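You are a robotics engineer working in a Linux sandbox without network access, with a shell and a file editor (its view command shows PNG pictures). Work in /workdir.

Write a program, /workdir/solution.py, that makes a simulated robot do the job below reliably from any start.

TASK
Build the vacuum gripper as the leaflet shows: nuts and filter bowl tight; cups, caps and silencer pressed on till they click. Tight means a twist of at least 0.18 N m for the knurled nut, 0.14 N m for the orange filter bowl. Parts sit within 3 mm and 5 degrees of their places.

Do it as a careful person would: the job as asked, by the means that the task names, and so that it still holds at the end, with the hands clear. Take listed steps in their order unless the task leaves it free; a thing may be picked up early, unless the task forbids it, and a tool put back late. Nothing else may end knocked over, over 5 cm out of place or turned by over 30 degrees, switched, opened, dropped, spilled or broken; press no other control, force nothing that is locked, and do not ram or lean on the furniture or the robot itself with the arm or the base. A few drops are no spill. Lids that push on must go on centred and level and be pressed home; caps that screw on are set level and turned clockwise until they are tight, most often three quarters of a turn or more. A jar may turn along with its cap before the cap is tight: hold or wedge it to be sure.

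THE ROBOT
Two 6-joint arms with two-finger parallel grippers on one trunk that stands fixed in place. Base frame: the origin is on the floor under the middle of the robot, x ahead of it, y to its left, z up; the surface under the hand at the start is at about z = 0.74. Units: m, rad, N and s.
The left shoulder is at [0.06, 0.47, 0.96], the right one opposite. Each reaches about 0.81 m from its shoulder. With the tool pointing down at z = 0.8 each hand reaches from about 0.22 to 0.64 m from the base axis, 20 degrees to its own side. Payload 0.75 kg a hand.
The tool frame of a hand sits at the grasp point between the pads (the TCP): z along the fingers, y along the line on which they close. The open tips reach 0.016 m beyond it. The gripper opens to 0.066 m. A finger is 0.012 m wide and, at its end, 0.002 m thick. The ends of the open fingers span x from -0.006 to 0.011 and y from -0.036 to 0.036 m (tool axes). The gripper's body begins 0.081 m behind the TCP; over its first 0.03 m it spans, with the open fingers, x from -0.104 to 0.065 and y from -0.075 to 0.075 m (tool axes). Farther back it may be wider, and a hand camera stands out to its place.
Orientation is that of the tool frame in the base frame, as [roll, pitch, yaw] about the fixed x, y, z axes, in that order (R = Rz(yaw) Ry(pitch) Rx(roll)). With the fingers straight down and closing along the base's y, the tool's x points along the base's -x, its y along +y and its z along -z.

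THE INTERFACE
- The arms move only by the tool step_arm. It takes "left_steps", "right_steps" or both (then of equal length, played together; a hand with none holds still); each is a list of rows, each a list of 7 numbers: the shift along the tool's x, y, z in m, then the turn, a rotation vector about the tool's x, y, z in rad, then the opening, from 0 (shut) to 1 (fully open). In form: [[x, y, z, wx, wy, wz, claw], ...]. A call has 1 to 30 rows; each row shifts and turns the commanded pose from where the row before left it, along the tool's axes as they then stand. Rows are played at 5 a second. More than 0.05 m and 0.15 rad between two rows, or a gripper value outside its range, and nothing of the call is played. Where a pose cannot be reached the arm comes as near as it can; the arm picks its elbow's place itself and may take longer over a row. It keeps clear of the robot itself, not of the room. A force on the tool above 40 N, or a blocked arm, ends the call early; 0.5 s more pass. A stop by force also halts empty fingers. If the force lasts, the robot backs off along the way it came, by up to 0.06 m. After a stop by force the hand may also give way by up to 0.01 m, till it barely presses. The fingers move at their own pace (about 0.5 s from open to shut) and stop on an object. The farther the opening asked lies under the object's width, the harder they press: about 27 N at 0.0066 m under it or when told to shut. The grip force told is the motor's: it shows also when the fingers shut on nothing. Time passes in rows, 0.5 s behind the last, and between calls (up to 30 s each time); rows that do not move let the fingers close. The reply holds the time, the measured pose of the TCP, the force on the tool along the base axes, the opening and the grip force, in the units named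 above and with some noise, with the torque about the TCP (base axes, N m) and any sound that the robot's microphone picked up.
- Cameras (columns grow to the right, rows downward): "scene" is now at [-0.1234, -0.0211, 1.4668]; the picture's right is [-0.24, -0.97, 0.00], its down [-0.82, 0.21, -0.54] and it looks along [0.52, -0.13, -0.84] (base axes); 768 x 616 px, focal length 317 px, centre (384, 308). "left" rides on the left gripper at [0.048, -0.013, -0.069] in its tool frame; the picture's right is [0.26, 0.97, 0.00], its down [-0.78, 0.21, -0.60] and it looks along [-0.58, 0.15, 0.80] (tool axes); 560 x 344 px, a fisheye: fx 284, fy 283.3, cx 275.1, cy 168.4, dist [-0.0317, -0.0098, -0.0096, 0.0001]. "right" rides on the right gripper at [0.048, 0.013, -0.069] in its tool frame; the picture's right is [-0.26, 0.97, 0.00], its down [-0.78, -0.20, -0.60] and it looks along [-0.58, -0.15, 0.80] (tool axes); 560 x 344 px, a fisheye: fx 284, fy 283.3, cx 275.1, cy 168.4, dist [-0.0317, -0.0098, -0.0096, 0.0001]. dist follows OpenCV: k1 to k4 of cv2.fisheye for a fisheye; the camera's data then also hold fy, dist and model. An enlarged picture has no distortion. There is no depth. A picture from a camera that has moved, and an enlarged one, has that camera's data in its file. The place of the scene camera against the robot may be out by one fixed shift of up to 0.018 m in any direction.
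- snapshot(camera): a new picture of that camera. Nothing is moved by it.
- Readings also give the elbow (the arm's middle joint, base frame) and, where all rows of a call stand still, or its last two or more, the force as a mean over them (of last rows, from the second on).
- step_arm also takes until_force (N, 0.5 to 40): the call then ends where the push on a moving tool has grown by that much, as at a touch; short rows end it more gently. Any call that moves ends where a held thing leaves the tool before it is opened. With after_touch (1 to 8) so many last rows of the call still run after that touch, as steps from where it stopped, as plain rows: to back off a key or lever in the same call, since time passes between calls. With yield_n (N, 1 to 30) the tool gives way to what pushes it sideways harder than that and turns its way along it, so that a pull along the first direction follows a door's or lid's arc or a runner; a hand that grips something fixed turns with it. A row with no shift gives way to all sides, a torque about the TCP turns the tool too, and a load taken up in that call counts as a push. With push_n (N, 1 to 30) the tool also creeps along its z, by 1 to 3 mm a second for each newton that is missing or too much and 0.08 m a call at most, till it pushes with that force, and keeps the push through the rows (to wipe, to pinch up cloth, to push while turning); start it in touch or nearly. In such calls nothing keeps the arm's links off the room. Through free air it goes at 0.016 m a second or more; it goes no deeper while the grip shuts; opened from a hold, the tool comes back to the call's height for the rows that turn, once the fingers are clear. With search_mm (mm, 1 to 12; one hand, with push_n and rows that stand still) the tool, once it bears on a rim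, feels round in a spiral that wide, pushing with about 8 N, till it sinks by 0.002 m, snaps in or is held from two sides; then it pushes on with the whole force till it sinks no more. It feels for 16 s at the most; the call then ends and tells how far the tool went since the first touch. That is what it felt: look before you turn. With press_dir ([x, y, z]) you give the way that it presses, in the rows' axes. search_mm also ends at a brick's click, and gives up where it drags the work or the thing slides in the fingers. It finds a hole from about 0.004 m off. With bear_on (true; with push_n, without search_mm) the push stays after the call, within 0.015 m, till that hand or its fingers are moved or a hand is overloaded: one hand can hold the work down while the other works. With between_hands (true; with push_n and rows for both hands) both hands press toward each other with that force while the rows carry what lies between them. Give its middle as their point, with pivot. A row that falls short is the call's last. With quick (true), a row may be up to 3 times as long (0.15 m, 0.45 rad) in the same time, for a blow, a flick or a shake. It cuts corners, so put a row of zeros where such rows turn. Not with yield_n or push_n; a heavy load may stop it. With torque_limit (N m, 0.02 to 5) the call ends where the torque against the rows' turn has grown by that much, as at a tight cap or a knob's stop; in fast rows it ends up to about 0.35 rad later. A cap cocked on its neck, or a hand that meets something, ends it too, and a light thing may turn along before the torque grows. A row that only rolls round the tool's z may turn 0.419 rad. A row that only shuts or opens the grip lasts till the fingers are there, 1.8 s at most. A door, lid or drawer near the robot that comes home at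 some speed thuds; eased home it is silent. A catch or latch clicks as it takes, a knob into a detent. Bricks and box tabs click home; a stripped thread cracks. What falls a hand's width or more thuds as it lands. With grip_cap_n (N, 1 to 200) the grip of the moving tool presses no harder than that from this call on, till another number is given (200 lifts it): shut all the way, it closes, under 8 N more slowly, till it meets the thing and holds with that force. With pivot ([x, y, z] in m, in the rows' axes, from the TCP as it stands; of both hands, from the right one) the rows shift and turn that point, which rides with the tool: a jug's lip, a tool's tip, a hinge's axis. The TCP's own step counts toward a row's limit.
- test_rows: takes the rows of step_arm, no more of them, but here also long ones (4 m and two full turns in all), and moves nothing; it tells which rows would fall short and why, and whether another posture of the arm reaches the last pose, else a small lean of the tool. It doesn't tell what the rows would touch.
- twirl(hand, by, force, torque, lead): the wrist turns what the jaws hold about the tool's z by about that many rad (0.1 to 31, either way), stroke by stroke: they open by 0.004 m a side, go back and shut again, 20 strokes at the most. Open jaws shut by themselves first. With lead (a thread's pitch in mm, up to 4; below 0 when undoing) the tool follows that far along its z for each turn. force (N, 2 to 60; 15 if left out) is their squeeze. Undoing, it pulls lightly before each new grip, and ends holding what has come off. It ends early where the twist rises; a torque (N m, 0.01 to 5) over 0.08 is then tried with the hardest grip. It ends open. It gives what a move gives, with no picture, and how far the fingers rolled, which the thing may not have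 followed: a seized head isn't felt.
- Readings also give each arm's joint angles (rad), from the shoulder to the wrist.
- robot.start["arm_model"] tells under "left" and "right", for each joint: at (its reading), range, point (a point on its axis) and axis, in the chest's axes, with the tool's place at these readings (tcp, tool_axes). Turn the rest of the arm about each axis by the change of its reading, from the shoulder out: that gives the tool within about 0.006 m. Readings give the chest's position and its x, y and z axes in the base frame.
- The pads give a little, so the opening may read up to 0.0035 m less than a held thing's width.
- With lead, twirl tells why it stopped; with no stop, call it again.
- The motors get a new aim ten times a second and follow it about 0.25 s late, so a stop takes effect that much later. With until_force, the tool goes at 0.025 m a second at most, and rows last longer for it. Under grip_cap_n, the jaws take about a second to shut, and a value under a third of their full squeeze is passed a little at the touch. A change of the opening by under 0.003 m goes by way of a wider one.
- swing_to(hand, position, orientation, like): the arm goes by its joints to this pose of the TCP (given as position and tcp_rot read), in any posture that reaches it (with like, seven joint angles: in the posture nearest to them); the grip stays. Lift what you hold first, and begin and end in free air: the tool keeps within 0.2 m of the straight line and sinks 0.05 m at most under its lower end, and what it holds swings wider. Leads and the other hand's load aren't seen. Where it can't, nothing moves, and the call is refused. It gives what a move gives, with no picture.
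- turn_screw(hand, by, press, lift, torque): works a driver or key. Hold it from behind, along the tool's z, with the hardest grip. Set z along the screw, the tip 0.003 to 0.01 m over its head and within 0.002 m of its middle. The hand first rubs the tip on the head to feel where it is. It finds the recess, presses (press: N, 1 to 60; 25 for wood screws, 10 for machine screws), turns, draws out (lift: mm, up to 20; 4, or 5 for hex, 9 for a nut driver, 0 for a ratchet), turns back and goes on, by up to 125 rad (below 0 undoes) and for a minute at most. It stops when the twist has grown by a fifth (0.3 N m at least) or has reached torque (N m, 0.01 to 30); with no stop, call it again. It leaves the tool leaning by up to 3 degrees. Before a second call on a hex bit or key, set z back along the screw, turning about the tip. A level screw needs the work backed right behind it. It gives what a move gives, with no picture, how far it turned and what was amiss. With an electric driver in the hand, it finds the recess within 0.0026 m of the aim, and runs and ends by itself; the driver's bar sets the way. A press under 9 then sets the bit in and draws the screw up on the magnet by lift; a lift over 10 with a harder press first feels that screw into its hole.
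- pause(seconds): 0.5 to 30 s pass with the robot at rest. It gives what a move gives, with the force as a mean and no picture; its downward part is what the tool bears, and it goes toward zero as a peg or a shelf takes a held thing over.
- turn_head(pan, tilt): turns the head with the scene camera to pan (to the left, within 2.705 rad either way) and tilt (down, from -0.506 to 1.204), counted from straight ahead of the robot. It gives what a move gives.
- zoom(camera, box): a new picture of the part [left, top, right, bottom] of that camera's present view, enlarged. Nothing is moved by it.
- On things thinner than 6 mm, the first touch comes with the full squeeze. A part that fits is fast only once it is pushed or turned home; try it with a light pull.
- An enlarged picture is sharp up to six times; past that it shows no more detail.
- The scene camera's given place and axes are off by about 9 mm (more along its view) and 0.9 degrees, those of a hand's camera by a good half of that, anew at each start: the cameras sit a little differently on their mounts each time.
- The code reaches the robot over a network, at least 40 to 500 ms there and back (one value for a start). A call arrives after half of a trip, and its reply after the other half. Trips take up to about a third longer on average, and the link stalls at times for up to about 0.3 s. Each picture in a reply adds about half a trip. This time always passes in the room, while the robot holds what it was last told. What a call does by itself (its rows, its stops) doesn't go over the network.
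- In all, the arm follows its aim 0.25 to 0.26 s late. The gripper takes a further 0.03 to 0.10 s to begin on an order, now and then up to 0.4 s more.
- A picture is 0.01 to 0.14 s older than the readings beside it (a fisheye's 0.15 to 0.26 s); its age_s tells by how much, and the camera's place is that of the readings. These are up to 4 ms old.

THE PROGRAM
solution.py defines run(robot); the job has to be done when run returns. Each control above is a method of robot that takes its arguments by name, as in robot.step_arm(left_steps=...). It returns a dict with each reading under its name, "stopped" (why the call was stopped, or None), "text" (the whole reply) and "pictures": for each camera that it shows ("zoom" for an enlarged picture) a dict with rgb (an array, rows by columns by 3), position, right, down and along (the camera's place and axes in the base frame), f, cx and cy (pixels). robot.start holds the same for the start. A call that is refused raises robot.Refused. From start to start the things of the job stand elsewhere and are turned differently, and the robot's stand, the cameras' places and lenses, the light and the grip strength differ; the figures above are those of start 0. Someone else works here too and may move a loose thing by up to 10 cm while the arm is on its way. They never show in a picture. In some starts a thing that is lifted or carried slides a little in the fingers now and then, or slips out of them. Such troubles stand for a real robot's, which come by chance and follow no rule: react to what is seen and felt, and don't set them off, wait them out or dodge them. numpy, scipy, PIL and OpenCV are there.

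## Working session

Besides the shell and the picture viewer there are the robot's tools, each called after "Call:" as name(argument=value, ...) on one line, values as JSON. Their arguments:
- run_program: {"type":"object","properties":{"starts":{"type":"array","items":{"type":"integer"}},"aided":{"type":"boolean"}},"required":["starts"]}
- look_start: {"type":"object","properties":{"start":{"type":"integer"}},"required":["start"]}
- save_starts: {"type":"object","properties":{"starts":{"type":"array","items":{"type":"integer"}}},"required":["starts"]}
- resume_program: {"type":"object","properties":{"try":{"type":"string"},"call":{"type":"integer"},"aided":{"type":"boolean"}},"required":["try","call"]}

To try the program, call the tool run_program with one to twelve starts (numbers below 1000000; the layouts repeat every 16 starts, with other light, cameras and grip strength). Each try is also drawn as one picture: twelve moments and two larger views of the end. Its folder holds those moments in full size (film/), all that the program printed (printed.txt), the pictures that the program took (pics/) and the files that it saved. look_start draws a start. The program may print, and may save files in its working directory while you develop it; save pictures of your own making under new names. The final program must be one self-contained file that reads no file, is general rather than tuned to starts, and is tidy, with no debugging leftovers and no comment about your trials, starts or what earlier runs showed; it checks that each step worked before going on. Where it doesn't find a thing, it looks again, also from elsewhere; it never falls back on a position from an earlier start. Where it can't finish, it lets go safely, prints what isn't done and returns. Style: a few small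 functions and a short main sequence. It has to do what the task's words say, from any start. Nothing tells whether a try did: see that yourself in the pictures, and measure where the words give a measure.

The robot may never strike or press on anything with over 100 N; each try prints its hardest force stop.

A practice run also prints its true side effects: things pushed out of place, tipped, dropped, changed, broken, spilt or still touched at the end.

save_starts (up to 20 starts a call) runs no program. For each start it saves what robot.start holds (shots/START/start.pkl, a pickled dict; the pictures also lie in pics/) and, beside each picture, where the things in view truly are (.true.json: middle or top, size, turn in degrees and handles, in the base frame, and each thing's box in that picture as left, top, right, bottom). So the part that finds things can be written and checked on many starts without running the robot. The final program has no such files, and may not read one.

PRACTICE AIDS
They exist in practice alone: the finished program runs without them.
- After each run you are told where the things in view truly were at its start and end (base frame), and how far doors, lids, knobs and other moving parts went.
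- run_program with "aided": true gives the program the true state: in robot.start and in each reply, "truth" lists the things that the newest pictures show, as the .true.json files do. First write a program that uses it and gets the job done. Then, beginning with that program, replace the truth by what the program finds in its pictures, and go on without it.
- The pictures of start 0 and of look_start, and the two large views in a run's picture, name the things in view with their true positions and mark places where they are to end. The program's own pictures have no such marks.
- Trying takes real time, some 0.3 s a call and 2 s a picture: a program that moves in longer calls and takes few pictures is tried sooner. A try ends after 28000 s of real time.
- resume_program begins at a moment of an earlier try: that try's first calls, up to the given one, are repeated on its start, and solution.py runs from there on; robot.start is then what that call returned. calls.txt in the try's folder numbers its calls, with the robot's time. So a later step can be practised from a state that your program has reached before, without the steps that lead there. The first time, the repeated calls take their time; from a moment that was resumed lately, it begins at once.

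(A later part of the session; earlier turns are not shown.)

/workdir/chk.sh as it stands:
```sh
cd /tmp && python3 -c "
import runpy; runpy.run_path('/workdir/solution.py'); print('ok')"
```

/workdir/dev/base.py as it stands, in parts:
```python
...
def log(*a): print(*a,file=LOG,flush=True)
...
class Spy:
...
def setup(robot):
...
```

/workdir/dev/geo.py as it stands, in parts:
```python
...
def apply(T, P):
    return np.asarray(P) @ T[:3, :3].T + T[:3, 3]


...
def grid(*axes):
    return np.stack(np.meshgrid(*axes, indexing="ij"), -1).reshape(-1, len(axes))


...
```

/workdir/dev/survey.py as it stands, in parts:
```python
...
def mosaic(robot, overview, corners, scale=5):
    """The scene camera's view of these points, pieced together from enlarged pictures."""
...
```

```bash
cd /workdir && cat dev/bench.py dev/survey.py dev/plan.py
```

```text
from arm import *

# ---------------------------------------------------------------- what is on the bench

TURNS = np.arange(0, 2 * np.pi, np.pi / 24)
CELL = 0.004
MAP = np.arange(0.15, 0.95, CELL), np.arange(-0.8, 0.8, CELL)


class Part:
    def __init__(self, kind, pose):
        self.kind, self.pose = kind, pose

    @property
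    def middle(self):
        return apply(self.pose, self.kind.solid.middle)

    def post(self):
        """The upright cylinder that holds the part: x, y, radius, top."""
        solid, cos = self.kind.solid, abs(self.pose[2, 2])
        sin = np.sqrt(max(0, 1 - cos ** 2))
        return [*self.middle[:2], min(solid.reach, solid.radius + sin * solid.high / 2),
                self.middle[2] + cos * solid.high / 2 + sin * solid.radius]


def resting(kind, tilt, heading, spot):
    """The pose of a part that rests at this tilt with its middle over the spot."""
    R = about(2, heading) @ about(1, tilt)
    r, z = kind.solid.profile.T
    return frame(R, spot - R @ kind.solid.middle * [1, 1, 0] - UP * (z * np.cos(tilt) - r * np.sin(tilt)).min())


def grasps(kind, leans):
    """Poses of the hand in a part's frame, for each lean of the fingers to its axis and each turn about it."""
    R = tool_axes(TURNS, np.array(leans)[..., None])
    return frame(R, UP * kind.hold - PAD * R[..., 2])


class Bench:
    def __init__(self):
        self.plate, self.clearance, self.loose, self.fitted = None, None, [], []

    def solids(self):
        return FITTINGS + [(part.kind.solid, (inv(self.plate) @ part.pose)[:3, 3]) for part in self.fitted]

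    def floor(self, P):
        local = apply(inv(self.plate), P)[..., :2]
        return np.where((np.abs(local) < PLATE_HALF + 0.01).all(-1), PLATE_TOP,
                        np.where((np.abs(local - MAT_MIDDLE) < MAT_HALF + 0.002).all(-1), MAT_TOP, TABLE_TOP))

    def off_clutter(self, P):
        """How far each point is from the big things that stand behind and beside the mat."""
        i, j = (np.clip(np.round((P[..., k] - axis[0]) / CELL).astype(int), 0, len(axis) - 1) for k, axis in enumerate(MAP))
        return self.clearance[i, j]

    def posts(self, but=None):
        """Everything that stands up, as upright cylinders: x, y, radius, top."""
        posts = [[*apply(self.plate, p)[:2], solid.radius, PLATE_TOP + solid.high] for solid, p in FITTINGS if solid.high > 0.003]
        posts += [[*apply(self.plate, [x, y, 0])[:2], radius, MAT_TOP + high] for x, y, radius, high in PEGS]
        return np.array(posts + [part.post() for part in self.loose + self.fitted if part is not but])

    def room(self, hands, points, margins, but=None):
        """For each pose of the hand, by how much its points keep more than their margins from everything."""
        P = np.einsum("nij,pj->npi", hands[:, :3, :3], points) + hands[:, None, :3, 3]
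        room = np.minimum(0.02, (self.off_clutter(P) + 0.1 * (P[..., 2] - TABLE_TOP) - margins).min(1, initial=1))
        n, p = np.nonzero(P[..., 2] < 0.84)
        P, margins = P[n, p], margins[p]
        np.minimum.at(room, n, P[:, 2] - self.floor(P) - margins)
        for x, y, radius, top in self.posts(but):
            near = (P[:, 2] < top + 0.03) & (np.abs(P[:, 0] - x) < radius + 0.03) & (np.abs(P[:, 1] - y) < radius + 0.03)
            beside = np.hypot(P[near, 0] - x, P[near, 1] - y) - radius - 0.002
            np.minimum.at(room, n[near], np.maximum(beside, P[near, 2] - top) - margins[near])
        return room

    def cost(self, arm, hands, width, but=None, slack=0.0):
        """How unhandy each pose is; infinite where the arm cannot take it or the hand has no room, even with `slack`."""
        flat = hands.reshape(-1, 4, 4)
        cost = np.maximum(arm.strain(flat), arm.strain(shifted(flat, 0.035 * UP)))
        able = (cost < 1 + 80 * slack) & (flat[:, 2, 2] < -0.5 + 25 * slack)
        room = self.room(flat[able], *hand_points(width, np.sign(arm.mount[1, 3])), but)
        cost[~able] = np.inf
        cost[able] = np.where(room > -slack, cost[able] ** 2 + 2 * np.exp(-room.clip(-slack) / 0.003), np.inf)
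        return cost.reshape(hands.shape[:-2])
from bench import *

# ---------------------------------------------------------------- finding the parts

MAT_COLOUR = np.array([85, 125, 140])


def doubt_in(R, shift, turn):
    """A covariance in a camera's axes, from how far a thing may shift along and turn about the axes R."""
    axes = np.kron(np.eye(2), R)
    return axes @ np.diag(np.r_[shift, turn] ** 2) @ axes.T


def mosaic(robot, overview, corners, scale=5):
    """The scene camera's view of these points, pieced together from enlarged pictures."""
    size = np.array(overview.rgb.shape[1::-1])
    uv = np.clip(overview.project(corners), 0, size - 1)
    low, high, tile = uv.min(0), uv.max(0), size / scale
    view = copy.copy(overview)
    view.f, view.c, view.smooth = scale * overview.f, scale * (overview.c - low), {}
    view.rgb = np.zeros((*(scale * (high - low))[::-1].astype(int), 3), np.float32)
    for corner in grid(*(np.linspace(a, max(a, b - t), int((b - a) / (t - 2)) + 1) for a, b, t in zip(low, high, tile))):
        part = View(robot.zoom(camera="scene", box=np.r_[corner, corner + tile].tolist())["pictures"]["zoom"])
        samples = grid(*(np.arange(4, n - 4, 8.0) for n in size))
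        gain = overview.colours(overview.project(part.rays(samples))).mean(0) / part.colours(samples).mean(0)
        k = view.f / part.f
        cv2.warpAffine(np.float32(part.rgb * gain), np.column_stack([np.diag(k), view.c - k * part.c]), view.rgb.shape[1::-1],
                       view.rgb, borderMode=cv2.BORDER_TRANSPARENT)
    return view


def hues(rgb):
    r, g, b = np.moveaxis(np.log(rgb + 4), -1, 0)
    return np.stack([r - g, b - g, g - np.log(MAT_COLOUR[1] + 4)], -1)


def map_clutter(bench, overview):
    """For each cell of the table, how far it is from anything big that stands behind or beside the mat."""
    local = apply(inv(bench.plate), grid(*MAP, [0]))[:, :2].reshape(len(MAP[0]), -1, 2)
    off_mat = (np.abs(local - MAT_MIDDLE) - MAT_HALF).max(2)
    seen = hues(top_view([overview], bench.eye, TABLE_TOP, *MAP))
    table = np.median(seen[(off_mat > 0.015) & (off_mat < 0.04)], axis=0)
    other = (np.linalg.norm((seen - table) / [0.08, 0.08, 0.22], axis=2) > 1) & (off_mat > 0.015) & (local[..., 1] > 0)
    other = cv2.morphologyEx(np.uint8(other), cv2.MORPH_CLOSE, np.ones((3, 3)))
    _, labels, stats, _ = cv2.connectedComponentsWithStats(other)
    big = (other > 0) & (stats[labels, cv2.CC_STAT_AREA] * CELL ** 2 > 0.08 ** 2)
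    big = cv2.morphologyEx(np.uint8(big), cv2.MORPH_CLOSE, np.ones((11, 11)))
    return cv2.distanceTransform(1 - big, cv2.DIST_L2, 5) * CELL


def recognise(bench, view, eye, kind, guesses, span, free=lambda P: P[:, 2] > 0):
    """Of the ways in which the part may lie, the one that the picture bears out best, and its share of edges found."""
    to_eye, fits = inv(eye), []
    pixel = np.linalg.norm(apply(to_eye, guesses[0][:3, 3])) / view.f[0]
    offsets = steps(span, max(0.0006, 1.5 * pixel))
    moves = frame(np.tile(np.eye(3), (len(offsets) ** 2, 1, 1)), grid(offsets, offsets, [0]) @ to_eye[:3, :3].T)
    for pose in guesses:
        tilt = 0.01 if abs(pose[2, 2]) > 0.999 else 0.12
        doubt = doubt_in(to_eye[:3, :3], [0.003, 0.003, 0.0015], [tilt] * 3)
        seen, share, _ = seek_part(view, kind.solid, to_eye @ pose, moves, doubt, free)
        count = len(kind.solid.edges(inv(seen)[:3, 3], MM)[0])
        fits.append((np.sqrt(count) * (share - 0.3) * (1.1 if pose[2, 2] > 0.999 else 1), eye @ seen, share))
    return max(fits, key=lambda fit: fit[0])[1:]


def ways_to_lie(bench, kind, middle):
    floor = np.r_[middle[:2], bench.floor(middle)]
    return [resting(kind, tilt, heading, floor) for tilt in (0, *kind.tilts) for heading in (TURNS[::3] if tilt % np.pi else [0])]


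def likeness(bench, view, kind):
    """How much each pixel has the colour of this kind, leaving out whatever belongs to the plate and the mat."""
    to_eye = inv(bench.eye) @ bench.plate
    mat = np.median(view.colours(view.project(apply(to_eye, grid(steps(0.36, 0.02), -0.05 + steps(0.12, 0.02), [-0.018])))), axis=0)
    seen = hues(cv2.GaussianBlur(view.rgb, (0, 0), 1) * np.float32(MAT_COLOUR / mat))
    beyond = np.maximum(kind.colour[:, 0] - seen, seen - kind.colour[:, 1]) / [0.08, 0.08, 0.15]
    like = np.float32(np.clip(1 - beyond.max(2), 0, 1))
    known = [(solid.radius, p, solid.high) for solid, p in bench.solids()]
    for radius, p, high in known + [(r, [x, y, MAT_TOP - PLATE_TOP], high) for x, y, r, high in PEGS]:
        rims = np.vstack([p + about(2, TURNS) @ [radius, 0, z] for z in (0, high)])
        cv2.fillConvexPoly(like, cv2.convexHull(np.int32(view.project(apply(to_eye, rims)))), 0)
    return like


def spots(bench, view, kind, count):
    """The middles of the patches that are most like this kind in colour and size, and how well each stands out."""
    size = 0.4 * kind.solid.reach * view.f[0] / np.linalg.norm(bench.eye[:3, 3] - bench.plate[:3, 3])
    like = cv2.resize(likeness(bench, view, kind), None, fx=0.5, fy=0.5, interpolation=cv2.INTER_AREA)
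    peaks = cv2.GaussianBlur(like, (0, 0), size / 2) - 1.5 * cv2.GaussianBlur(like, (0, 0), 1.5 * size)
    v, u = np.nonzero((peaks == cv2.dilate(peaks, np.ones((2 * int(size) + 1,) * 2))) & (peaks > 0.1))
    rays, middles = view.rays(2 * np.column_stack([u, v]) + 0.5) @ bench.eye[:3, :3].T, np.tile(bench.plate[:3, 3], (len(u), 1))
    for _ in range(3):
        height = bench.floor(middles) + kind.solid.high / 2
        middles = bench.eye[:3, 3] + rays * ((height - bench.eye[2, 3]) / rays[:, 2])[:, None]
    found = sorted(zip(peaks[v, u], middles), key=lambda spot: -spot[0])
    return [spot for spot in found if bench.off_clutter(spot[1]) > 0.006][:count]


def find_parts(bench, view):
    """All the parts that are not yet fitted, as far as the picture shows them."""
    wanted = {kind: len(kind.seats) - sum(part.kind is kind for part in bench.fitted) for kind in KINDS}
    found, parts = [], []
    for kind in filter(wanted.get, KINDS):
        for contrast, middle in spots(bench, view, kind, wanted[kind] + 3):
            guesses = ways_to_lie(bench, kind, middle)
            pose, share = recognise(bench, view, bench.eye, kind, guesses[:1], 0.005)
            if share < 0.85:
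                pose, share = recognise(bench, view, bench.eye, kind, guesses, 0.005)
            found.append((contrast + share, Part(kind, pose)))
            found[-1][1].dbg=(round(float(contrast),2),round(float(share),2))
    bench.dbg=found
    for merit, part in sorted(found, key=lambda one: -one[0]):
        if merit > 0.8 and wanted[part.kind] and all(np.linalg.norm(part.middle - other.middle) > 0.013 for other in parts):
            wanted[part.kind] -= 1
            parts.append(part)
    return parts
from survey import *

# ---------------------------------------------------------------- choosing holds

LEANS = steps(2.4, 0.1)
JAW_ROOM = 0.014


def hold_costs(bench, arm, part, pose, leans=LEANS, jaw_room=JAW_ROOM):
    """The hand's poses round the part at this pose, by lean and turn, and how unhandy each is."""
    hands, width = pose @ grasps(part.kind, leans), part.kind.width + jaw_room
    tips = np.einsum("...ij,pj->...pi", hands[..., :3, :], grid([-0.005, 0.005], [-width / 2, width / 2], [0.0163], [1]))
    lift = np.clip((bench.floor(tips) + 0.0015 - tips[..., 2]).max(-1), 0, 0.004)
    hands[..., 2, 3] += lift
    return hands, bench.cost(arm, hands, width, part) + 2 * (1 + hands[..., 2, 2]) + 6 * hands[..., 2, 1] ** 2 + 300 * lift


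def lean_costs(bench, part, pose, jaw_room=JAW_ROOM):
    """For each arm and lean, the cost of the handiest hold on the part at this pose."""
    return np.array([hold_costs(bench, arm, part, pose, LEANS, jaw_room)[1].min(1) for arm in bench.arms])


def free_spots(bench, part):
    """Clear places on the mat: one handy for each arm and one for both."""
    spots = apply(bench.plate, grid(steps(0.36, 0.01), MAT_MIDDLE[1] + steps(0.12, 0.01), [MAT_TOP - PLATE_TOP]))
    posts = bench.posts(part)
    clear = (np.linalg.norm(spots[:, None, :2] - posts[:, :2], axis=2) - posts[:, 2]).min(1)
    clear = np.minimum(clear, (np.abs(apply(inv(bench.plate), spots)[:, :2]) - PLATE_HALF - 0.01).max(1))
    crowded = 8 * np.maximum(0, 0.055 + part.kind.solid.radius - clear)
    left, right = (np.linalg.norm((spots - arm.shoulder)[:, :2], axis=1) for arm in bench.arms)
    return [spots[(crowded + off).argmin()] for off in (np.maximum(left, right), abs(left - 0.46), abs(right - 0.46))]


def next_move(bench, part, seat):
    """The first of the moves that bring the part to its seat: cost of them all, arm, lean and where to put it."""
    here, poses, costs = lean_costs(bench, part, part.pose), [seat], [lean_costs(bench, part, seat, 0.008)]
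    onward = [0.0]
    for tilt, headings in ((None, []), (0, [0]), (part.kind.tilts[0], TURNS[::4])):
        for spot in free_spots(bench, part) if len(headings) else []:
            for heading in headings:
                poses.append(resting(part.kind, tilt, heading, spot))
                costs.append(lean_costs(bench, part, poses[-1]))
        onward = np.r_[0, np.full(len(poses) - 1, np.inf)]
        between = (np.array(costs)[:, None] + costs).min((2, 3)) + 3
        for _ in range(3):
            onward = np.minimum(onward, (between + onward).min(1))
        total = here + costs + onward[:, None, None]
        if np.isfinite(total.min()):
            place, arm, lean = np.unravel_index(total.argmin(), total.shape)
            return total.min(), bench.arms[arm], LEANS[lean], poses[place]
    return np.inf, None, None, None


def turning_arc(bench, part):
    """The arm, and the poses of its hand, for the handiest clockwise stroke round a part on its thread."""
    best = np.inf, None, None
    for arm in bench.arms:
        hands, cost = hold_costs(bench, arm, part, part.pose, steps(1.0, 0.1), 0.018)
        for length in range(4, 26, 2):
            arcs = (np.arange(len(TURNS))[:, None] - np.arange(length)) % len(TURNS)
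            total = cost[:, arcs].mean(2) + 16 / length
            lean, start = np.unravel_index(total.argmin(), total.shape)
            if total.min() < best[0]:
                best = total.min(), arm, hands[lean, arcs[start]]
    return best[1:]
```

```bash
cd /workdir && cat dev/job.py dev/base.py solution.py dev/tsurvey.py dev/du.py dev/ov.py
```

```text
from plan import *

# ---------------------------------------------------------------- looking with the hands


def log(*a): pass
def show(*a): pass


def doubt_in(R, shift, turn):
    """A covariance in a camera's axes, from how far a thing may shift along and turn about the axes R."""
    axes = np.kron(np.eye(2), R)
    return axes @ np.diag(np.r_[shift, turn] ** 2) @ axes.T


def look_at_plate(bench, arm, off=0.0):
    """Take a picture, and learn from the plate in it where the hand is; the guess may be `off` by this angle."""
    view, guess, solids = arm.snapshot(), inv(arm.eye) @ bench.plate, bench.solids()
    if off:
        seen, share, doubt = seek_plate(view, guess, solids, off, off / 5, arm.sees_past_load)
    else:
        seen, share, doubt = fit_edges([view], lambda eye: plate_edges(eye, 0.0012, solids), guess, [6, 5, 4, 3, 2, 1.5, 1, 1],
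                                       [0.005] * 3 + [0.03] * 3, arm.sees_past_load)
    x=gap(arm.hand,bench.plate@inv(seen)@inv(arm.mount)); log('  plate view',round(share,2),x[:3]*1000,np.degrees(x[3:]),'sd',np.sqrt(np.diag(doubt))[:3]*1000)
    show(view,'plate',plate_edges(inv(seen)[:3,3],0.002,solids)[0],seen,guess)
    if share > 0.5:
        arm.learn(bench.plate, seen, 3 * doubt)
    return view, share > 0.5


def look_at_part(arm, part):
    """Find the part near where it should be, and give the share of its edges that were seen."""
    to_eye, solid = inv(arm.eye), part.kind.solid
    middle, R = apply(to_eye, part.middle), to_eye[:3, :3]
    view = arm.zoom(arm.lens.project(middle), min(330, 570 * (solid.reach + 0.016) / np.linalg.norm(middle)))
    moves = frame(None, np.zeros(3)) + np.zeros((41 * 41, 1, 1))
    moves[:, :3, 3] = grid(steps(0.012, 0.0006), steps(0.012, 0.0006), [0]) @ R.T
    tilt = 0.01 if part.pose[2, 2] > 0.999 else 0.15
    seen, share, _ = seek_part(view, solid, to_eye @ part.pose, moves, doubt_in(R, [0.003, 0.003, 0.0015], [tilt] * 3), arm.sees)
    x=gap(part.pose,arm.eye@seen); log('  part view',round(share,2),x[:3]*1000,np.degrees(x[3:]))
    show(view,'part',solid.edges(inv(seen)[:3,3],0.001)[0],seen,to_eye@part.pose)
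    if share > 0.5:
        part.pose = arm.eye @ seen
    return share


def has_slid(arm, view):
    """Whether the edges of the part in the hand have moved since it was last found there."""
    T = inv(arm.mount) @ arm.held
    P, D = arm.load.kind.solid.edges(inv(T)[:3, 3], MM)
    P, D = apply(T, P), D @ T[:3, :3].T
    uv, normals = edge_normals(view, P[arm.sees(P)], D[arm.sees(P)])
    (then, sure_then), (now, sure_now) = (nearest_edges(v, uv, normals, 2.5) for v in (arm.last_view, view))
    moved = np.average(abs(now - then) > 1, weights=sure_then * sure_now + 1e-6)
    log('  moved',round(moved,2))
    return moved > 0.4


def look_at_load(arm, view, fresh=False):
    """Find how the part sits between the fingers, if it is freshly taken or has slid."""
    if abs(arm.width - arm.load.kind.width + 0.0015) > 0.004:
        raise Trouble(f"the {arm.load.kind.name} is not in the hand")
    if not fresh and not has_slid(arm, view):
        return
    to_eye, slips = inv(arm.mount), grid(steps(0.006, 0.00075), steps(0.009, 0.00075), steps(0.3, 0.075))
    pads = to_eye @ frame(None, UP * PAD)
    moves = pads @ frame(about(1, slips[:, 2]), slips[:, [0, 0, 1]] * [1, 0, 1]) @ inv(pads)
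    still, slid = (seek_part(view, arm.load.kind.solid, to_eye @ arm.held, m, doubt_in(to_eye[:3, :3], shift, [0.003, turn, 0.003]), arm.sees)
                   for m, shift, turn in ((np.eye(4)[None], [6e-4, 3e-4, 3e-4], 0.003), (moves, [0.002, 3e-4, 0.002], 0.01)))
    seen, share, C = slid if slid[1] > still[1] + 0.12 else still
    x=gap(arm.held,arm.mount@seen); log('  load view',round(still[1],2),round(slid[1],2),x[:3]*1000,np.degrees(x[3:]))
    show(view,'load',arm.load.kind.solid.edges(inv(seen)[:3,3],0.001)[0],seen,to_eye@arm.held)
    arm.held, arm.last_view = arm.mount @ seen, view


# ---------------------------------------------------------------- handling parts


def best_hold(bench, arm, part, lean, near=None):
    hands, cost = hold_costs(bench, arm, part, part.pose, [lean])
    if near is not None:
        cost = cost + 3 - np.einsum("...ij,ij", hands[..., :3, :3], near[:3, :3])
    if not np.isfinite(cost.min()):
        raise Trouble(f"there is no hold on the {part.kind.name}")
    return hands[0, cost.argmin()]


def pick(bench, arm, part, lean):
    kind, hand = part.kind, best_hold(bench, arm, part, lean)
    arm.opening = 0.066
    arm.travel(arm.raised(hand, max(0.04, 0.82 - hand[2, 3])))
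    if look_at_part(arm, part) < 0.5:
        raise Trouble(f"the {kind.name} is not where it was")
    hand = best_hold(bench, arm, part, lean, hand)
    arm.opening = kind.width + JAW_ROOM
    arm.settle(shifted(hand, 0.02 * UP), 0.002)
    arm.lower(hand, 0.008)
    log('  pick',traced(arm))
    arm.grip(0)
    arm.held = inv(arm.hand) @ part.pose
    arm.held[1, 3] -= apply(arm.held, UP * kind.hold)[1]
    log('  width',arm.width,arm.reply[arm.side+'_finger_force'],'held',apply(arm.held, UP * kind.hold)*1000)
    if abs(arm.width - kind.width + 0.0015) > 0.004:
        raise Trouble(f"the fingers missed the {kind.name}")
    arm.load = part
    bench.loose.remove(part)
    arm.move(arm.raised(arm.hand, 0.02), pace=0.06)
    look_at_load(arm, arm.snapshot(), fresh=True)


def hand_for(bench, arm, pose, near=None):
    """The handiest pose of the hand that puts its load at this pose, turned any way about its own axis."""
    hands = pose @ frame(about(2, np.arange(0, 2 * np.pi, 0.03))) @ inv(arm.held)
    if near is not None:
        return hands[np.einsum("nij,ij->n", hands[:, :3, :3], near[:3, :3]).argmax()]
    cost = bench.cost(arm, hands, arm.load.kind.width + 0.008) + 6 * hands[:, 2, 1] ** 2
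    if not np.isfinite(cost.min()):
        raise Trouble(f"the {arm.load.kind.name} sits badly in the hand")
    return hands[cost.argmin()]


def let_go(arm):
    part = arm.load
    part.pose = arm.hand @ arm.held
    arm.grip(part.kind.width + 0.008)
    arm.load = None
    return part


def line_up(bench, arm, seat):
    """Bring the load to rest just over its seat's fitting; give the hand's pose for having it home."""
    over = UP * (arm.load.kind.way_in + 0.014)
    hand = hand_for(bench, arm, seat)
    arm.travel(shifted(hand, over))
    look_at_load(arm, look_at_plate(bench, arm)[0])
    return hand_for(bench, arm, seat, hand)


def set_down(bench, arm, pose):
    hand = hand_for(bench, arm, pose)
    arm.travel(shifted(hand, 0.03 * UP))
    look_at_load(arm, arm.snapshot())
    hand = hand_for(bench, arm, pose, hand)
    arm.settle(shifted(hand, 0.012 * UP), 0.003)
    arm.lower(shifted(hand, -0.003 * UP), 0.004, 0.004)
    log('  set down',traced(arm))
    part = let_go(arm)
    part.pose = shifted(pose, (part.middle - Part(part.kind, pose).middle) * [1, 1, 0])
    bench.loose.append(part)


def traced(arm):
    t=' '.join('('+' '.join(f'{v*1000:.1f}' if i<4 else f'{v*1000:.0f}' for i,v in enumerate(x[:3] if len(x)==6 else x))+')' for x in arm.trace); arm.trace.clear(); return t
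import job
from job import *
import pickle,time
LOG=open('log.txt','w')
def log(*a): print(*a,file=LOG,flush=True)
job.log=log
import du
os_=__import__('os'); os_.makedirs('ov',exist_ok=True)
def show(view,name,P,T,T0):
    du.save(f'ov/{SPY[0].n:04d}_{name}.jpg',du.dots(du.dots(view.rgb,view.project(apply(T0,P)),(255,255,0),2),(view.project(apply(T,P))+.5)*2-.5,(255,0,255)))
job.show=show; SPY=[]
np.set_printoptions(precision=2,suppress=True,linewidth=170)
NAMES={k.name.split()[-1]:k for k in KINDS}
class Spy:
    def __init__(s,robot): s.robot=robot; s.start=robot.start; s.Refused=robot.Refused; s.n=0; s.loud=False; s.truth=None; s.clock=0; SPY.append(s); s.D=[]; s.known=set()
    def __getattr__(s,name):
        def call(**kw):
            r=getattr(s.robot,name)(**kw); s.n+=1; s.clock=r.get('clock',s.clock)
            if r.get('truth'): s.truth=r['truth']['things'] if isinstance(r['truth'],dict) else r['truth']
            lines=[l for l in r['text'].split('\n') if l.strip() and not any(l.startswith(k) for k in ('left_','right_','clock','chest','head pan','left joints','right joints','stopped in'))]
            if name not in ('snapshot','zoom') and (s.loud or r.get('stopped') or ' '.join(lines) not in s.known): log('   #',s.n,name,{k:v for k,v in kw.items() if not isinstance(v,list) and k!='hand'},(r.get('stopped') or '')[:150],'|',' '.join(lines)[:500])
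            if not any(k in r['text'].lower() for k in ('click','thud','crack')): s.known.add(' '.join(lines))
            return r
        return call
def scene_zoom(robot,middle,w=128):
    h=w*616/768; u,v=middle
    return View(robot.zoom(camera='scene',box=[float(x) for x in (u-w/2,v-h/2,u+w/2,v+h/2)])['pictures']['zoom'])
def park_pose(arm):
    s=np.sign(arm.shoulder[1]); return frame(tool_axes(0.4*s,0),[0.30,0.58*s,1.02])
def setup(robot):
    b=Bench(); b.robot=robot
    b.arms=[Arm(robot,h,frame(None,[0.5,0,0.76])) for h in ('left','right')]
    for a in b.arms:
        a.swing(park_pose(a)); a.grip(0.04); a.mount,sh=fit_fingers(a.zoom((275,172),330),a.width,a.mount); log('fingers',sh,a.mount[:3,3]*1000); a.opening=0.066
    robot.turn_head(pan=0,tilt=0.9)
    b.scene=v=View(robot.snapshot(camera='scene')['pictures']['scene'])
    T=find_plate([v]); z=scene_zoom(robot,v.project(T[:3,3])); T,sh,_=seek_plate(z,T,FITTINGS,0.015,0.025)
    W=z.T@T; b.plate=frame(rot([0,0,np.arctan2(W[1,0],W[0,0])]),[*W[:2,3],PLATE_TOP]); b.eye=b.plate@inv(T); log('plate',sh,W[:3,3])
    return b
def best_view(b,a,p,turn,tilt,roll,dist,spare):
    o=grid(turn+steps(0.4,0.2),tilt+steps(0.4,0.1),[roll]); H=a.viewpoint(p,tool_axes(a.heading(p)+o[:,0],o[:,1],o[:,2]),dist)
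    c=b.cost(a,shifted(H,[0,0,-spare]),0.066)+np.where(a.strain(H)<1,0,np.inf)+10*((o-[turn,tilt,roll])**2).sum(1)
    return H[c.argmin()] if np.isfinite(c.min()) else None
def calibrate(b,a):
    p=b.plate[:3,3]; got=0
    for i,(turn,tilt,roll,dist) in enumerate(((0,0.4,0,0.24),(0.6,0.5,0.5,0.21),(-0.6,0.5,-0.5,0.21),(0,0.2,1.5,0.19),(0,0.2,-1.5,0.19),(0,0.7,0,0.2))):
        H=best_view(b,a,p,turn,tilt,roll,dist,0.04 if i==0 else 0.025)
        if H is None: log('no view',i); continue
        a.travel(H); got+=look_at_plate(b,a,(0.15,0.06,0.05,0.05,0.05,0.03)[got])[1]
    log('cal',a.errors*1000)
    a.travel(park_pose(a))
def true_parts(b,start):
    P=pickle.load(open('/workdir/dev/trueplates.pkl','rb'))[start%16]; b.W=b.plate@inv(P); t=b.robot.start['truth']; t=t['things'] if isinstance(t,dict) else t; seen={(x['name'],*np.round(x['centre'],2)):x for x in t}
    for dx in (0.22,):
        scene_zoom(b.robot,b.scene.project(apply(inv(b.eye)@b.plate,[dx,-0.03,0])),260)
        for x in b.robot.truth: seen[(x['name'],*np.round(x['centre'],2))]=x
    for x in seen.values():
        if x['name'].split()[-1] not in NAMES: continue
        k=NAMES[x['name'].split()[-1]]; Rm=about(2,np.radians(x['yaw']-90))@about(1,np.radians(x['tilt'])); b.loose.append(Part(k,b.W@frame(Rm,x['centre']-Rm@k.solid.middle)))
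    log('parts',len(b.loose))
def true_of(b,part):
    c=[t for t in b.robot.truth or [] if t['name'].split()[-1]==part.kind.name.split()[-1]]
    if not c: return None
    t=min(c,key=lambda t:np.linalg.norm(apply(b.W,t['centre'])-part.middle))
    return np.round(apply(inv(b.plate)@b.W,t['centre'])*1000-[0,0,part.kind.solid.high*500],1).tolist(),t['yaw'],t['tilt'],{k:v for k,v in t.items() if k not in ('name','centre','yaw','tilt','size','box','foot_top_z')}
import sys,os; sys.path.insert(0,'/workdir/dev')
from base import *
import traceback
D=[]
note0=Arm.note
def note(s,r):
    note0(s,r)
    if hasattr(s,'aim'): D.append((s.side,s.robot.n,s.aim.copy(),s.q.copy(),s.force,s.torque,s.width))
def use(b,arm):
    for a in b.arms:
        if a is not arm and np.linalg.norm(a.miss(park_pose(a))[:3])>0.1: a.travel(park_pose(a))
def flex(b,a):
    v=a.snapshot(); solids=b.solids()
    seen,share,_=fit_edges([v],lambda eye:plate_edges(eye,0.0012,solids),inv(a.eye)@b.plate,[6,5,4,3,2,1.5,1,1],[0.005]*3+[0.03]*3,a.sees_past_load)
    x=gap(a.hand,b.plate@inv(seen)@inv(a.mount)); return f'flex {share:.2f} {x[:3]*1000} {np.degrees(x[3:])}'
def screw(b,part):
    k=part.kind; a,arc=turning_arc(b,part)
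    if a is None: log('no arc'); return
    log('  arc',a.side,len(arc),'lean',np.arccos(-arc[0][2,2]).round(2),'q',a.joints_for(arc[0]),a.joints_for(arc[-1]))
    use(b,a); a.opening=k.width+0.018; up=0.006 if k is NUT else 0.004
    a.travel(shifted(arc[0],UP*0.04)); a.settle(shifted(arc[0],UP*0.03),0.002); a.lower(shifted(arc[0],UP*up),0.008); log('  at',traced(a)); still=0; last=None
    for i in range(26):
        A=shifted(arc,UP*up); a.grip(0); f0,t0=a.force,a.torque
        a.move(*shifted(A[1:],-0.002*UP)); m=a.miss(A[-1]); f,t=a.force,a.torque; w=a.width
        a.grip(k.width+0.018); m1=a.miss(A[-1]); a.move(*A[-2::-1]); m2=a.miss(A[0]); a.allow(A[0],0.5)
        r=b.robot.snapshot(camera=a.side); tr=true_of(b,part)
        log('  stroke',i,tr[:3],'w',round(w*1000,1),'miss',m[:3]*1000,np.degrees(m[5]).round(1),'open',m1[:3]*1000,np.degrees(m1[5]).round(1),'back',m2[:3]*1000,'F',f0,f,'T',t0[2],t[2])
        up=float(np.clip(tr[0][2]*MM-(part.pose[2,3]-PLATE_TOP),0,up))
        still=still+1 if last is not None and abs(tr[1]-last)<4 else 0; last=tr[1]
        if still>=2: break
    a.move(a.raised(a.hand,0.03),a.raised(a.hand))
def fit(b,kind,seat):
    for _ in range(3):
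        parts=[p for p in b.loose if p.kind is kind and p.pose[2,2]>0.99]
        if not parts: return
        cost,a,lean,pose,p=min(((*next_move(b,p,seat),p) for p in parts),key=lambda m:m[0])
        if a is None: return
        log(b.robot.n,round(b.robot.clock),kind.name,a.side,round(lean,1),'seat' if pose is seat else 'relay',(inv(b.plate)@pose)[:2,3]*1000)
        use(b,a); pick(b,a,p,lean)
        if pose is seat: break
        set_down(b,a,pose)
    for t in range(3):
        hand=line_up(b,a,seat)
        left=a.lower(shifted(hand,UP*max(kind.way_in-0.006,-0.002)),0.003); log('  enter',traced(a))
        if -a.miss(hand)[2]<kind.way_in-0.0018: break
        p.pose=a.hand@a.held; log('  NOT IN',flex(b,a),true_of(b,p)); a.move(shifted(a.hand,0.008*UP),pace=0.05)
    a.lower(shifted(hand,-0.003*UP),0.005,0.004); log('  home',traced(a))
    p.pose=a.hand@a.held; log('  pressed: miss',a.miss(hand)[:3]*1000,flex(b,a),true_of(b,p))
    if kind.finish=='click':
        for push in (0.014,):
            a.lower(shifted(hand,-0.006*UP),0.003,push); log('  push',traced(a))
            p.pose=a.hand@a.held; log('  pressed: miss',a.miss(hand)[:3]*1000,flex(b,a),true_of(b,p))
    a.move(shifted(a.hand,-0.001*UP))
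    let_go(a); p.pose=seat; b.fitted.append(p)
    a.move(a.raised(a.hand,0.03),a.raised(a.hand,0.04)); a.snapshot(); log('  after',true_of(b,p))
    if kind.finish=='screw': screw(b,p)
def control(robot):
    arms=[Arm(robot,h,frame(None,[0.5,0,0.76])) for h in ('left','right')]
    for a in arms: a.swing(park_pose(a))
    for a,p,tilt,roll in ((arms[1],[0.44,-0.15,0.85],0,0.5),(arms[1],[0.55,-0.05,0.85],0.35,0),(arms[0],[0.5,-0.05,0.85],0.6,2.6)):
        H=frame(tool_axes(a.heading(np.array(p)),tilt,roll),p)
        for rep in range(2):
          for mode in ('joint','cart'):
            for wig in (0,0.05):
                a.travel(shifted(H,[0.01,0.01*(-1)**rep,0.06])); a.move(shifted(H,0.03*UP)); a.allow(shifted(H,0.03*UP),0.7); level=0.03; out=[]
                W=np.array([0,0,0,0,0,wig])
                for i in range(8):
                    level-=0.003; T=shifted(H,level*UP)
                    if mode=='joint':
                        q=a.joints_for(T); lag=a.sag+DRAG*np.clip((q-a.q)/0.001,-1,1); aim=q+lag
                    else:
                        m=a.miss(T)[:3]*[0.7,0.7,0]-[0,0,0.003]; aim=a.aim+a.joints_for(shifted(a.hand,m))-a.q
                    a.play([(a.aim+aim)/2+W,aim]); m=a.miss(T); out.append(m[:3]*1000)
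                    if mode=='joint': a.allow(shifted(T,-m[2]*UP),0.5)
                out=np.array(out); log(a.side,tilt,mode,wig,'lat',np.hypot(*out[:,:2].T).round(1),'z',out[:,2].round(1))
        a.travel(park_pose(a))
def run(robot):
    robot=Spy(robot)
    if os.getcwd().endswith('13'): return control(robot)
    b=setup(robot); true_parts(b,int(os.getcwd().split('start')[-1]))
    play0=Arm.play
    def play(s,aims,*x,**k):
        play0(s,aims,*x,**k); D.append((s.side,robot.n,s.aim.copy(),s.q.copy(),s.force,s.torque,s.width))
    Arm.play=play
    near,far=sorted(b.arms,key=lambda a:np.linalg.norm(a.shoulder-b.plate[:3,3]))
    calibrate(b,near); far.errors[:3]=near.errors[:3]; calibrate(b,far)
    for kind in (CARTRIDGE,BOWL,SPACER,NUT,CAP,SILENCER,CUP):
        seats=sorted((b.plate@frame(None,p) for p in kind.seats),key=lambda T:-min(np.linalg.norm(T[:3,3]-a.shoulder) for a in b.arms))
        try: fit(b,kind,seats[-1 if os.getcwd().endswith('12') else 0])
        except Trouble as e:
            log('TROUBLE',e,traceback.format_exc()[-600:])
            for a in b.arms: a.load=None; a.grip(0.06); a.move(a.raised(a.hand))
        pickle.dump(D,open('D.pkl','wb'))
    use(b,None)
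import sys,time; sys.path.insert(0,'/workdir/dev')
from du import *
from plan import *
import survey
NAMES={k.name.split()[-1]:k for k in KINDS}
TP=pickle.load(open('/workdir/dev/trueplates.pkl','rb'))
def report(b,view,truth,W,name):
    for merit,p in sorted(b.dbg,key=lambda m:(KINDS.index(m[1].kind),-m[0])):
        c=[t for t in truth if t['name'].split()[-1]==p.kind.name.split()[-1]]; txt='?'
        if c:
            t=min(c,key=lambda t:np.linalg.norm(apply(W,t['centre'])-p.middle)); e=(p.middle-apply(W,t['centre']))*1000
            txt=f"err {e.round(0)} tilt {t['tilt']}" if np.linalg.norm(e)<20 else 'none'
        ok=p in b.loose; tilt=np.degrees(np.arccos(np.clip(p.pose[2,2],-1,1)))
        good=ok and txt.startswith('err') and abs(tilt-t['tilt'])<6 and np.linalg.norm(e)<7
        if not good and (ok or merit>0.7 or txt.startswith('err')) or good and merit<1.05: print('   ','TAKEN' if ok else 'left ',p.kind.name,p.dbg,'tilt',round(tilt),txt,(inv(b.plate)@p.pose)[:2,3].round(2))
    print(name,len(b.loose),'min merit',{k.name[-4:]:round(min([m for m,p in b.dbg if p in b.loose and p.kind is k],default=0),2) for k in KINDS})
    im=view.rgb
    for p in b.loose:
        T=inv(b.eye)@p.pose; im=dots(im,view.project(apply(T,p.kind.solid.edges(inv(T)[:3,3],0.001)[0])))
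    G=grid(*MAP,[TABLE_TOP]); G=G[(b.off_clutter(G)>0)&(b.off_clutter(G)<0.005)]
    return dots(im,view.project(apply(inv(b.eye),G)),(255,255,0),1,2)
if __name__=='__main__':
  PL=pickle.load(open('/workdir/dev/plates009.pkl','rb')); ims=[]
  for s in map(int,sys.argv[1:]):
    D=pickle.load(open(f'/workdir/runs/009_start{s}/D.pkl','rb')); b=Bench(); b.plate,b.eye=PL[s]; b.eye=shifted(b.eye,[0,0,PLATE_TOP-b.plate[2,3]]); b.plate[2,3]=PLATE_TOP
    ov=View(D['scene']); Z=D['z']; view=View(Z[0]); M=np.zeros((800,2640,3),np.float32)
    for z in Z:
        p=View(z); cv2.warpAffine(p.rgb,np.column_stack([np.eye(2),view.c-p.c]),M.shape[1::-1],M,borderMode=cv2.BORDER_TRANSPARENT)
    k=5/6; view.rgb=cv2.resize(M,None,fx=k,fy=k,interpolation=cv2.INTER_AREA); view.f=view.f*k; view.c=(view.c+.5)*k-.5
    t0=time.time(); b.clearance=map_clutter(b,ov); b.loose=find_parts(b,view)
    t=D['truth']; t=t['things'] if isinstance(t,dict) else t
    ims.append(report(b,view,t,b.plate@inv(TP[s]),f'{s} {time.time()-t0:.0f}s'))
  save('/tmp/a.png',montage(ims,1,420))
import sys,json,glob,pickle,cv2,numpy as np
sys.path.insert(0,'/workdir/dev')
np.set_printoptions(precision=2,suppress=True,linewidth=170)
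def loadpic(base):
    d=json.load(open(base+'.json')); d['rgb']=cv2.imread(base+'.png')[...,::-1].copy(); return d
def save(name,rgb): cv2.imwrite(name,np.clip(rgb,0,255).astype(np.uint8)[...,::-1])
def montage(ims,cols,h=None):
    h=h or max(i.shape[0] for i in ims)
    ims=[cv2.resize(np.clip(i,0,255).astype(np.uint8),(int(i.shape[1]*h/i.shape[0]),h),interpolation=cv2.INTER_AREA if h<i.shape[0] else cv2.INTER_CUBIC) for i in ims]
    rows=[np.hstack(ims[i:i+cols]) for i in range(0,len(ims),cols)]
    w=max(r.shape[1] for r in rows)
    return np.vstack([np.pad(r,((0,0),(0,w-r.shape[1]),(0,0))) for r in rows])
def dots(rgb,uv,col=(255,0,255),s=1,r=0):
    im=cv2.resize(np.clip(rgb,0,255).astype(np.uint8),None,fx=s,fy=s,interpolation=cv2.INTER_CUBIC) if s!=1 else np.clip(rgb,0,255).astype(np.uint8).copy()
    for p in np.asarray(uv).reshape(-1,2):
        if np.all(np.abs(p)<5000): cv2.circle(im,tuple(int(round(x)) for x in ((p+0.5)*s-0.5)),r,col,-1)
    return im
def lastrun(k=1): return sorted(glob.glob('/workdir/runs/*'))[-k]
import sys; sys.path.insert(0,'/workdir/dev')
from du import *
r=glob.glob('/workdir/runs/'+sys.argv[1])[0]; ims=[]
for n in sys.argv[2:]:
    f=glob.glob(f'{r}/ov/{n.zfill(4) if n.isdigit() else n}*')[0]; im=cv2.imread(f)[...,::-1]
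    if 'load' in f: im=im[40:400,380:740]
    im=cv2.resize(im,(int(im.shape[1]*360/im.shape[0]),360),interpolation=cv2.INTER_AREA).copy(); cv2.putText(im,f.split('/')[-1][:-4],(4,14),0,0.5,(255,0,0),1); ims.append(im)
save('/tmp/a.png',montage(ims,4 if len(ims)>6 else 3))
```

View /workdir/start0/pics/000_scene.png

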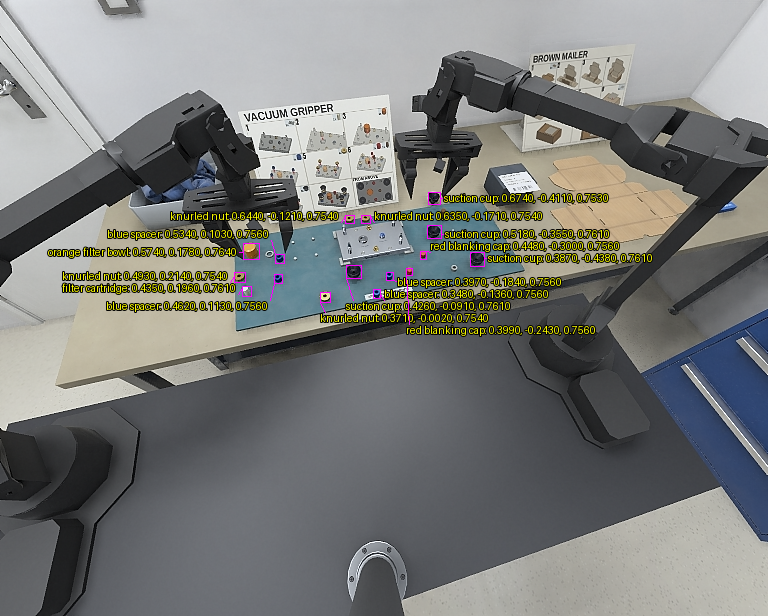

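```bash
cd /workdir && cp solution.py dev/exp_job2.py && cat > solution.py <<'EOF'
import sys,os; sys.path.insert(0,'/workdir/dev')
from base import *
class Keep(Spy):
    def __getattr__(s,name):
        f=Spy.__getattr__(s,name)
        def call(**kw):
            r=f(**kw)
            if name in ('zoom','snapshot'):
                for x in s.truth or []: ALL[(x['name'],*np.round(x['centre'],3))]=x
            return r
        return call
ALL={}
def run(robot):
    robot=Keep(robot)
    b=setup(robot)
    corners=apply(inv(b.eye)@b.plate,grid([-0.5,0.5],[-0.25,0.26],[-0.02]))
    n=robot.n; view=mosaic(robot,b.scene,corners); log('zooms',robot.n-n,view.rgb.shape)
    view.rgb=np.uint8(np.clip(view.rgb,0,255)); b.scene.smooth={}; b.scene.rgb=np.uint8(b.scene.rgb)
    pickle.dump(dict(view=view,scene=b.scene,plate=b.plate,eye=b.eye,truth=list(ALL.values()),errors=[a.errors for a in b.arms],model=robot.start['arm_model']),open('D.pkl','wb'))
EOF
sh chk.sh
```

```text
ok
```

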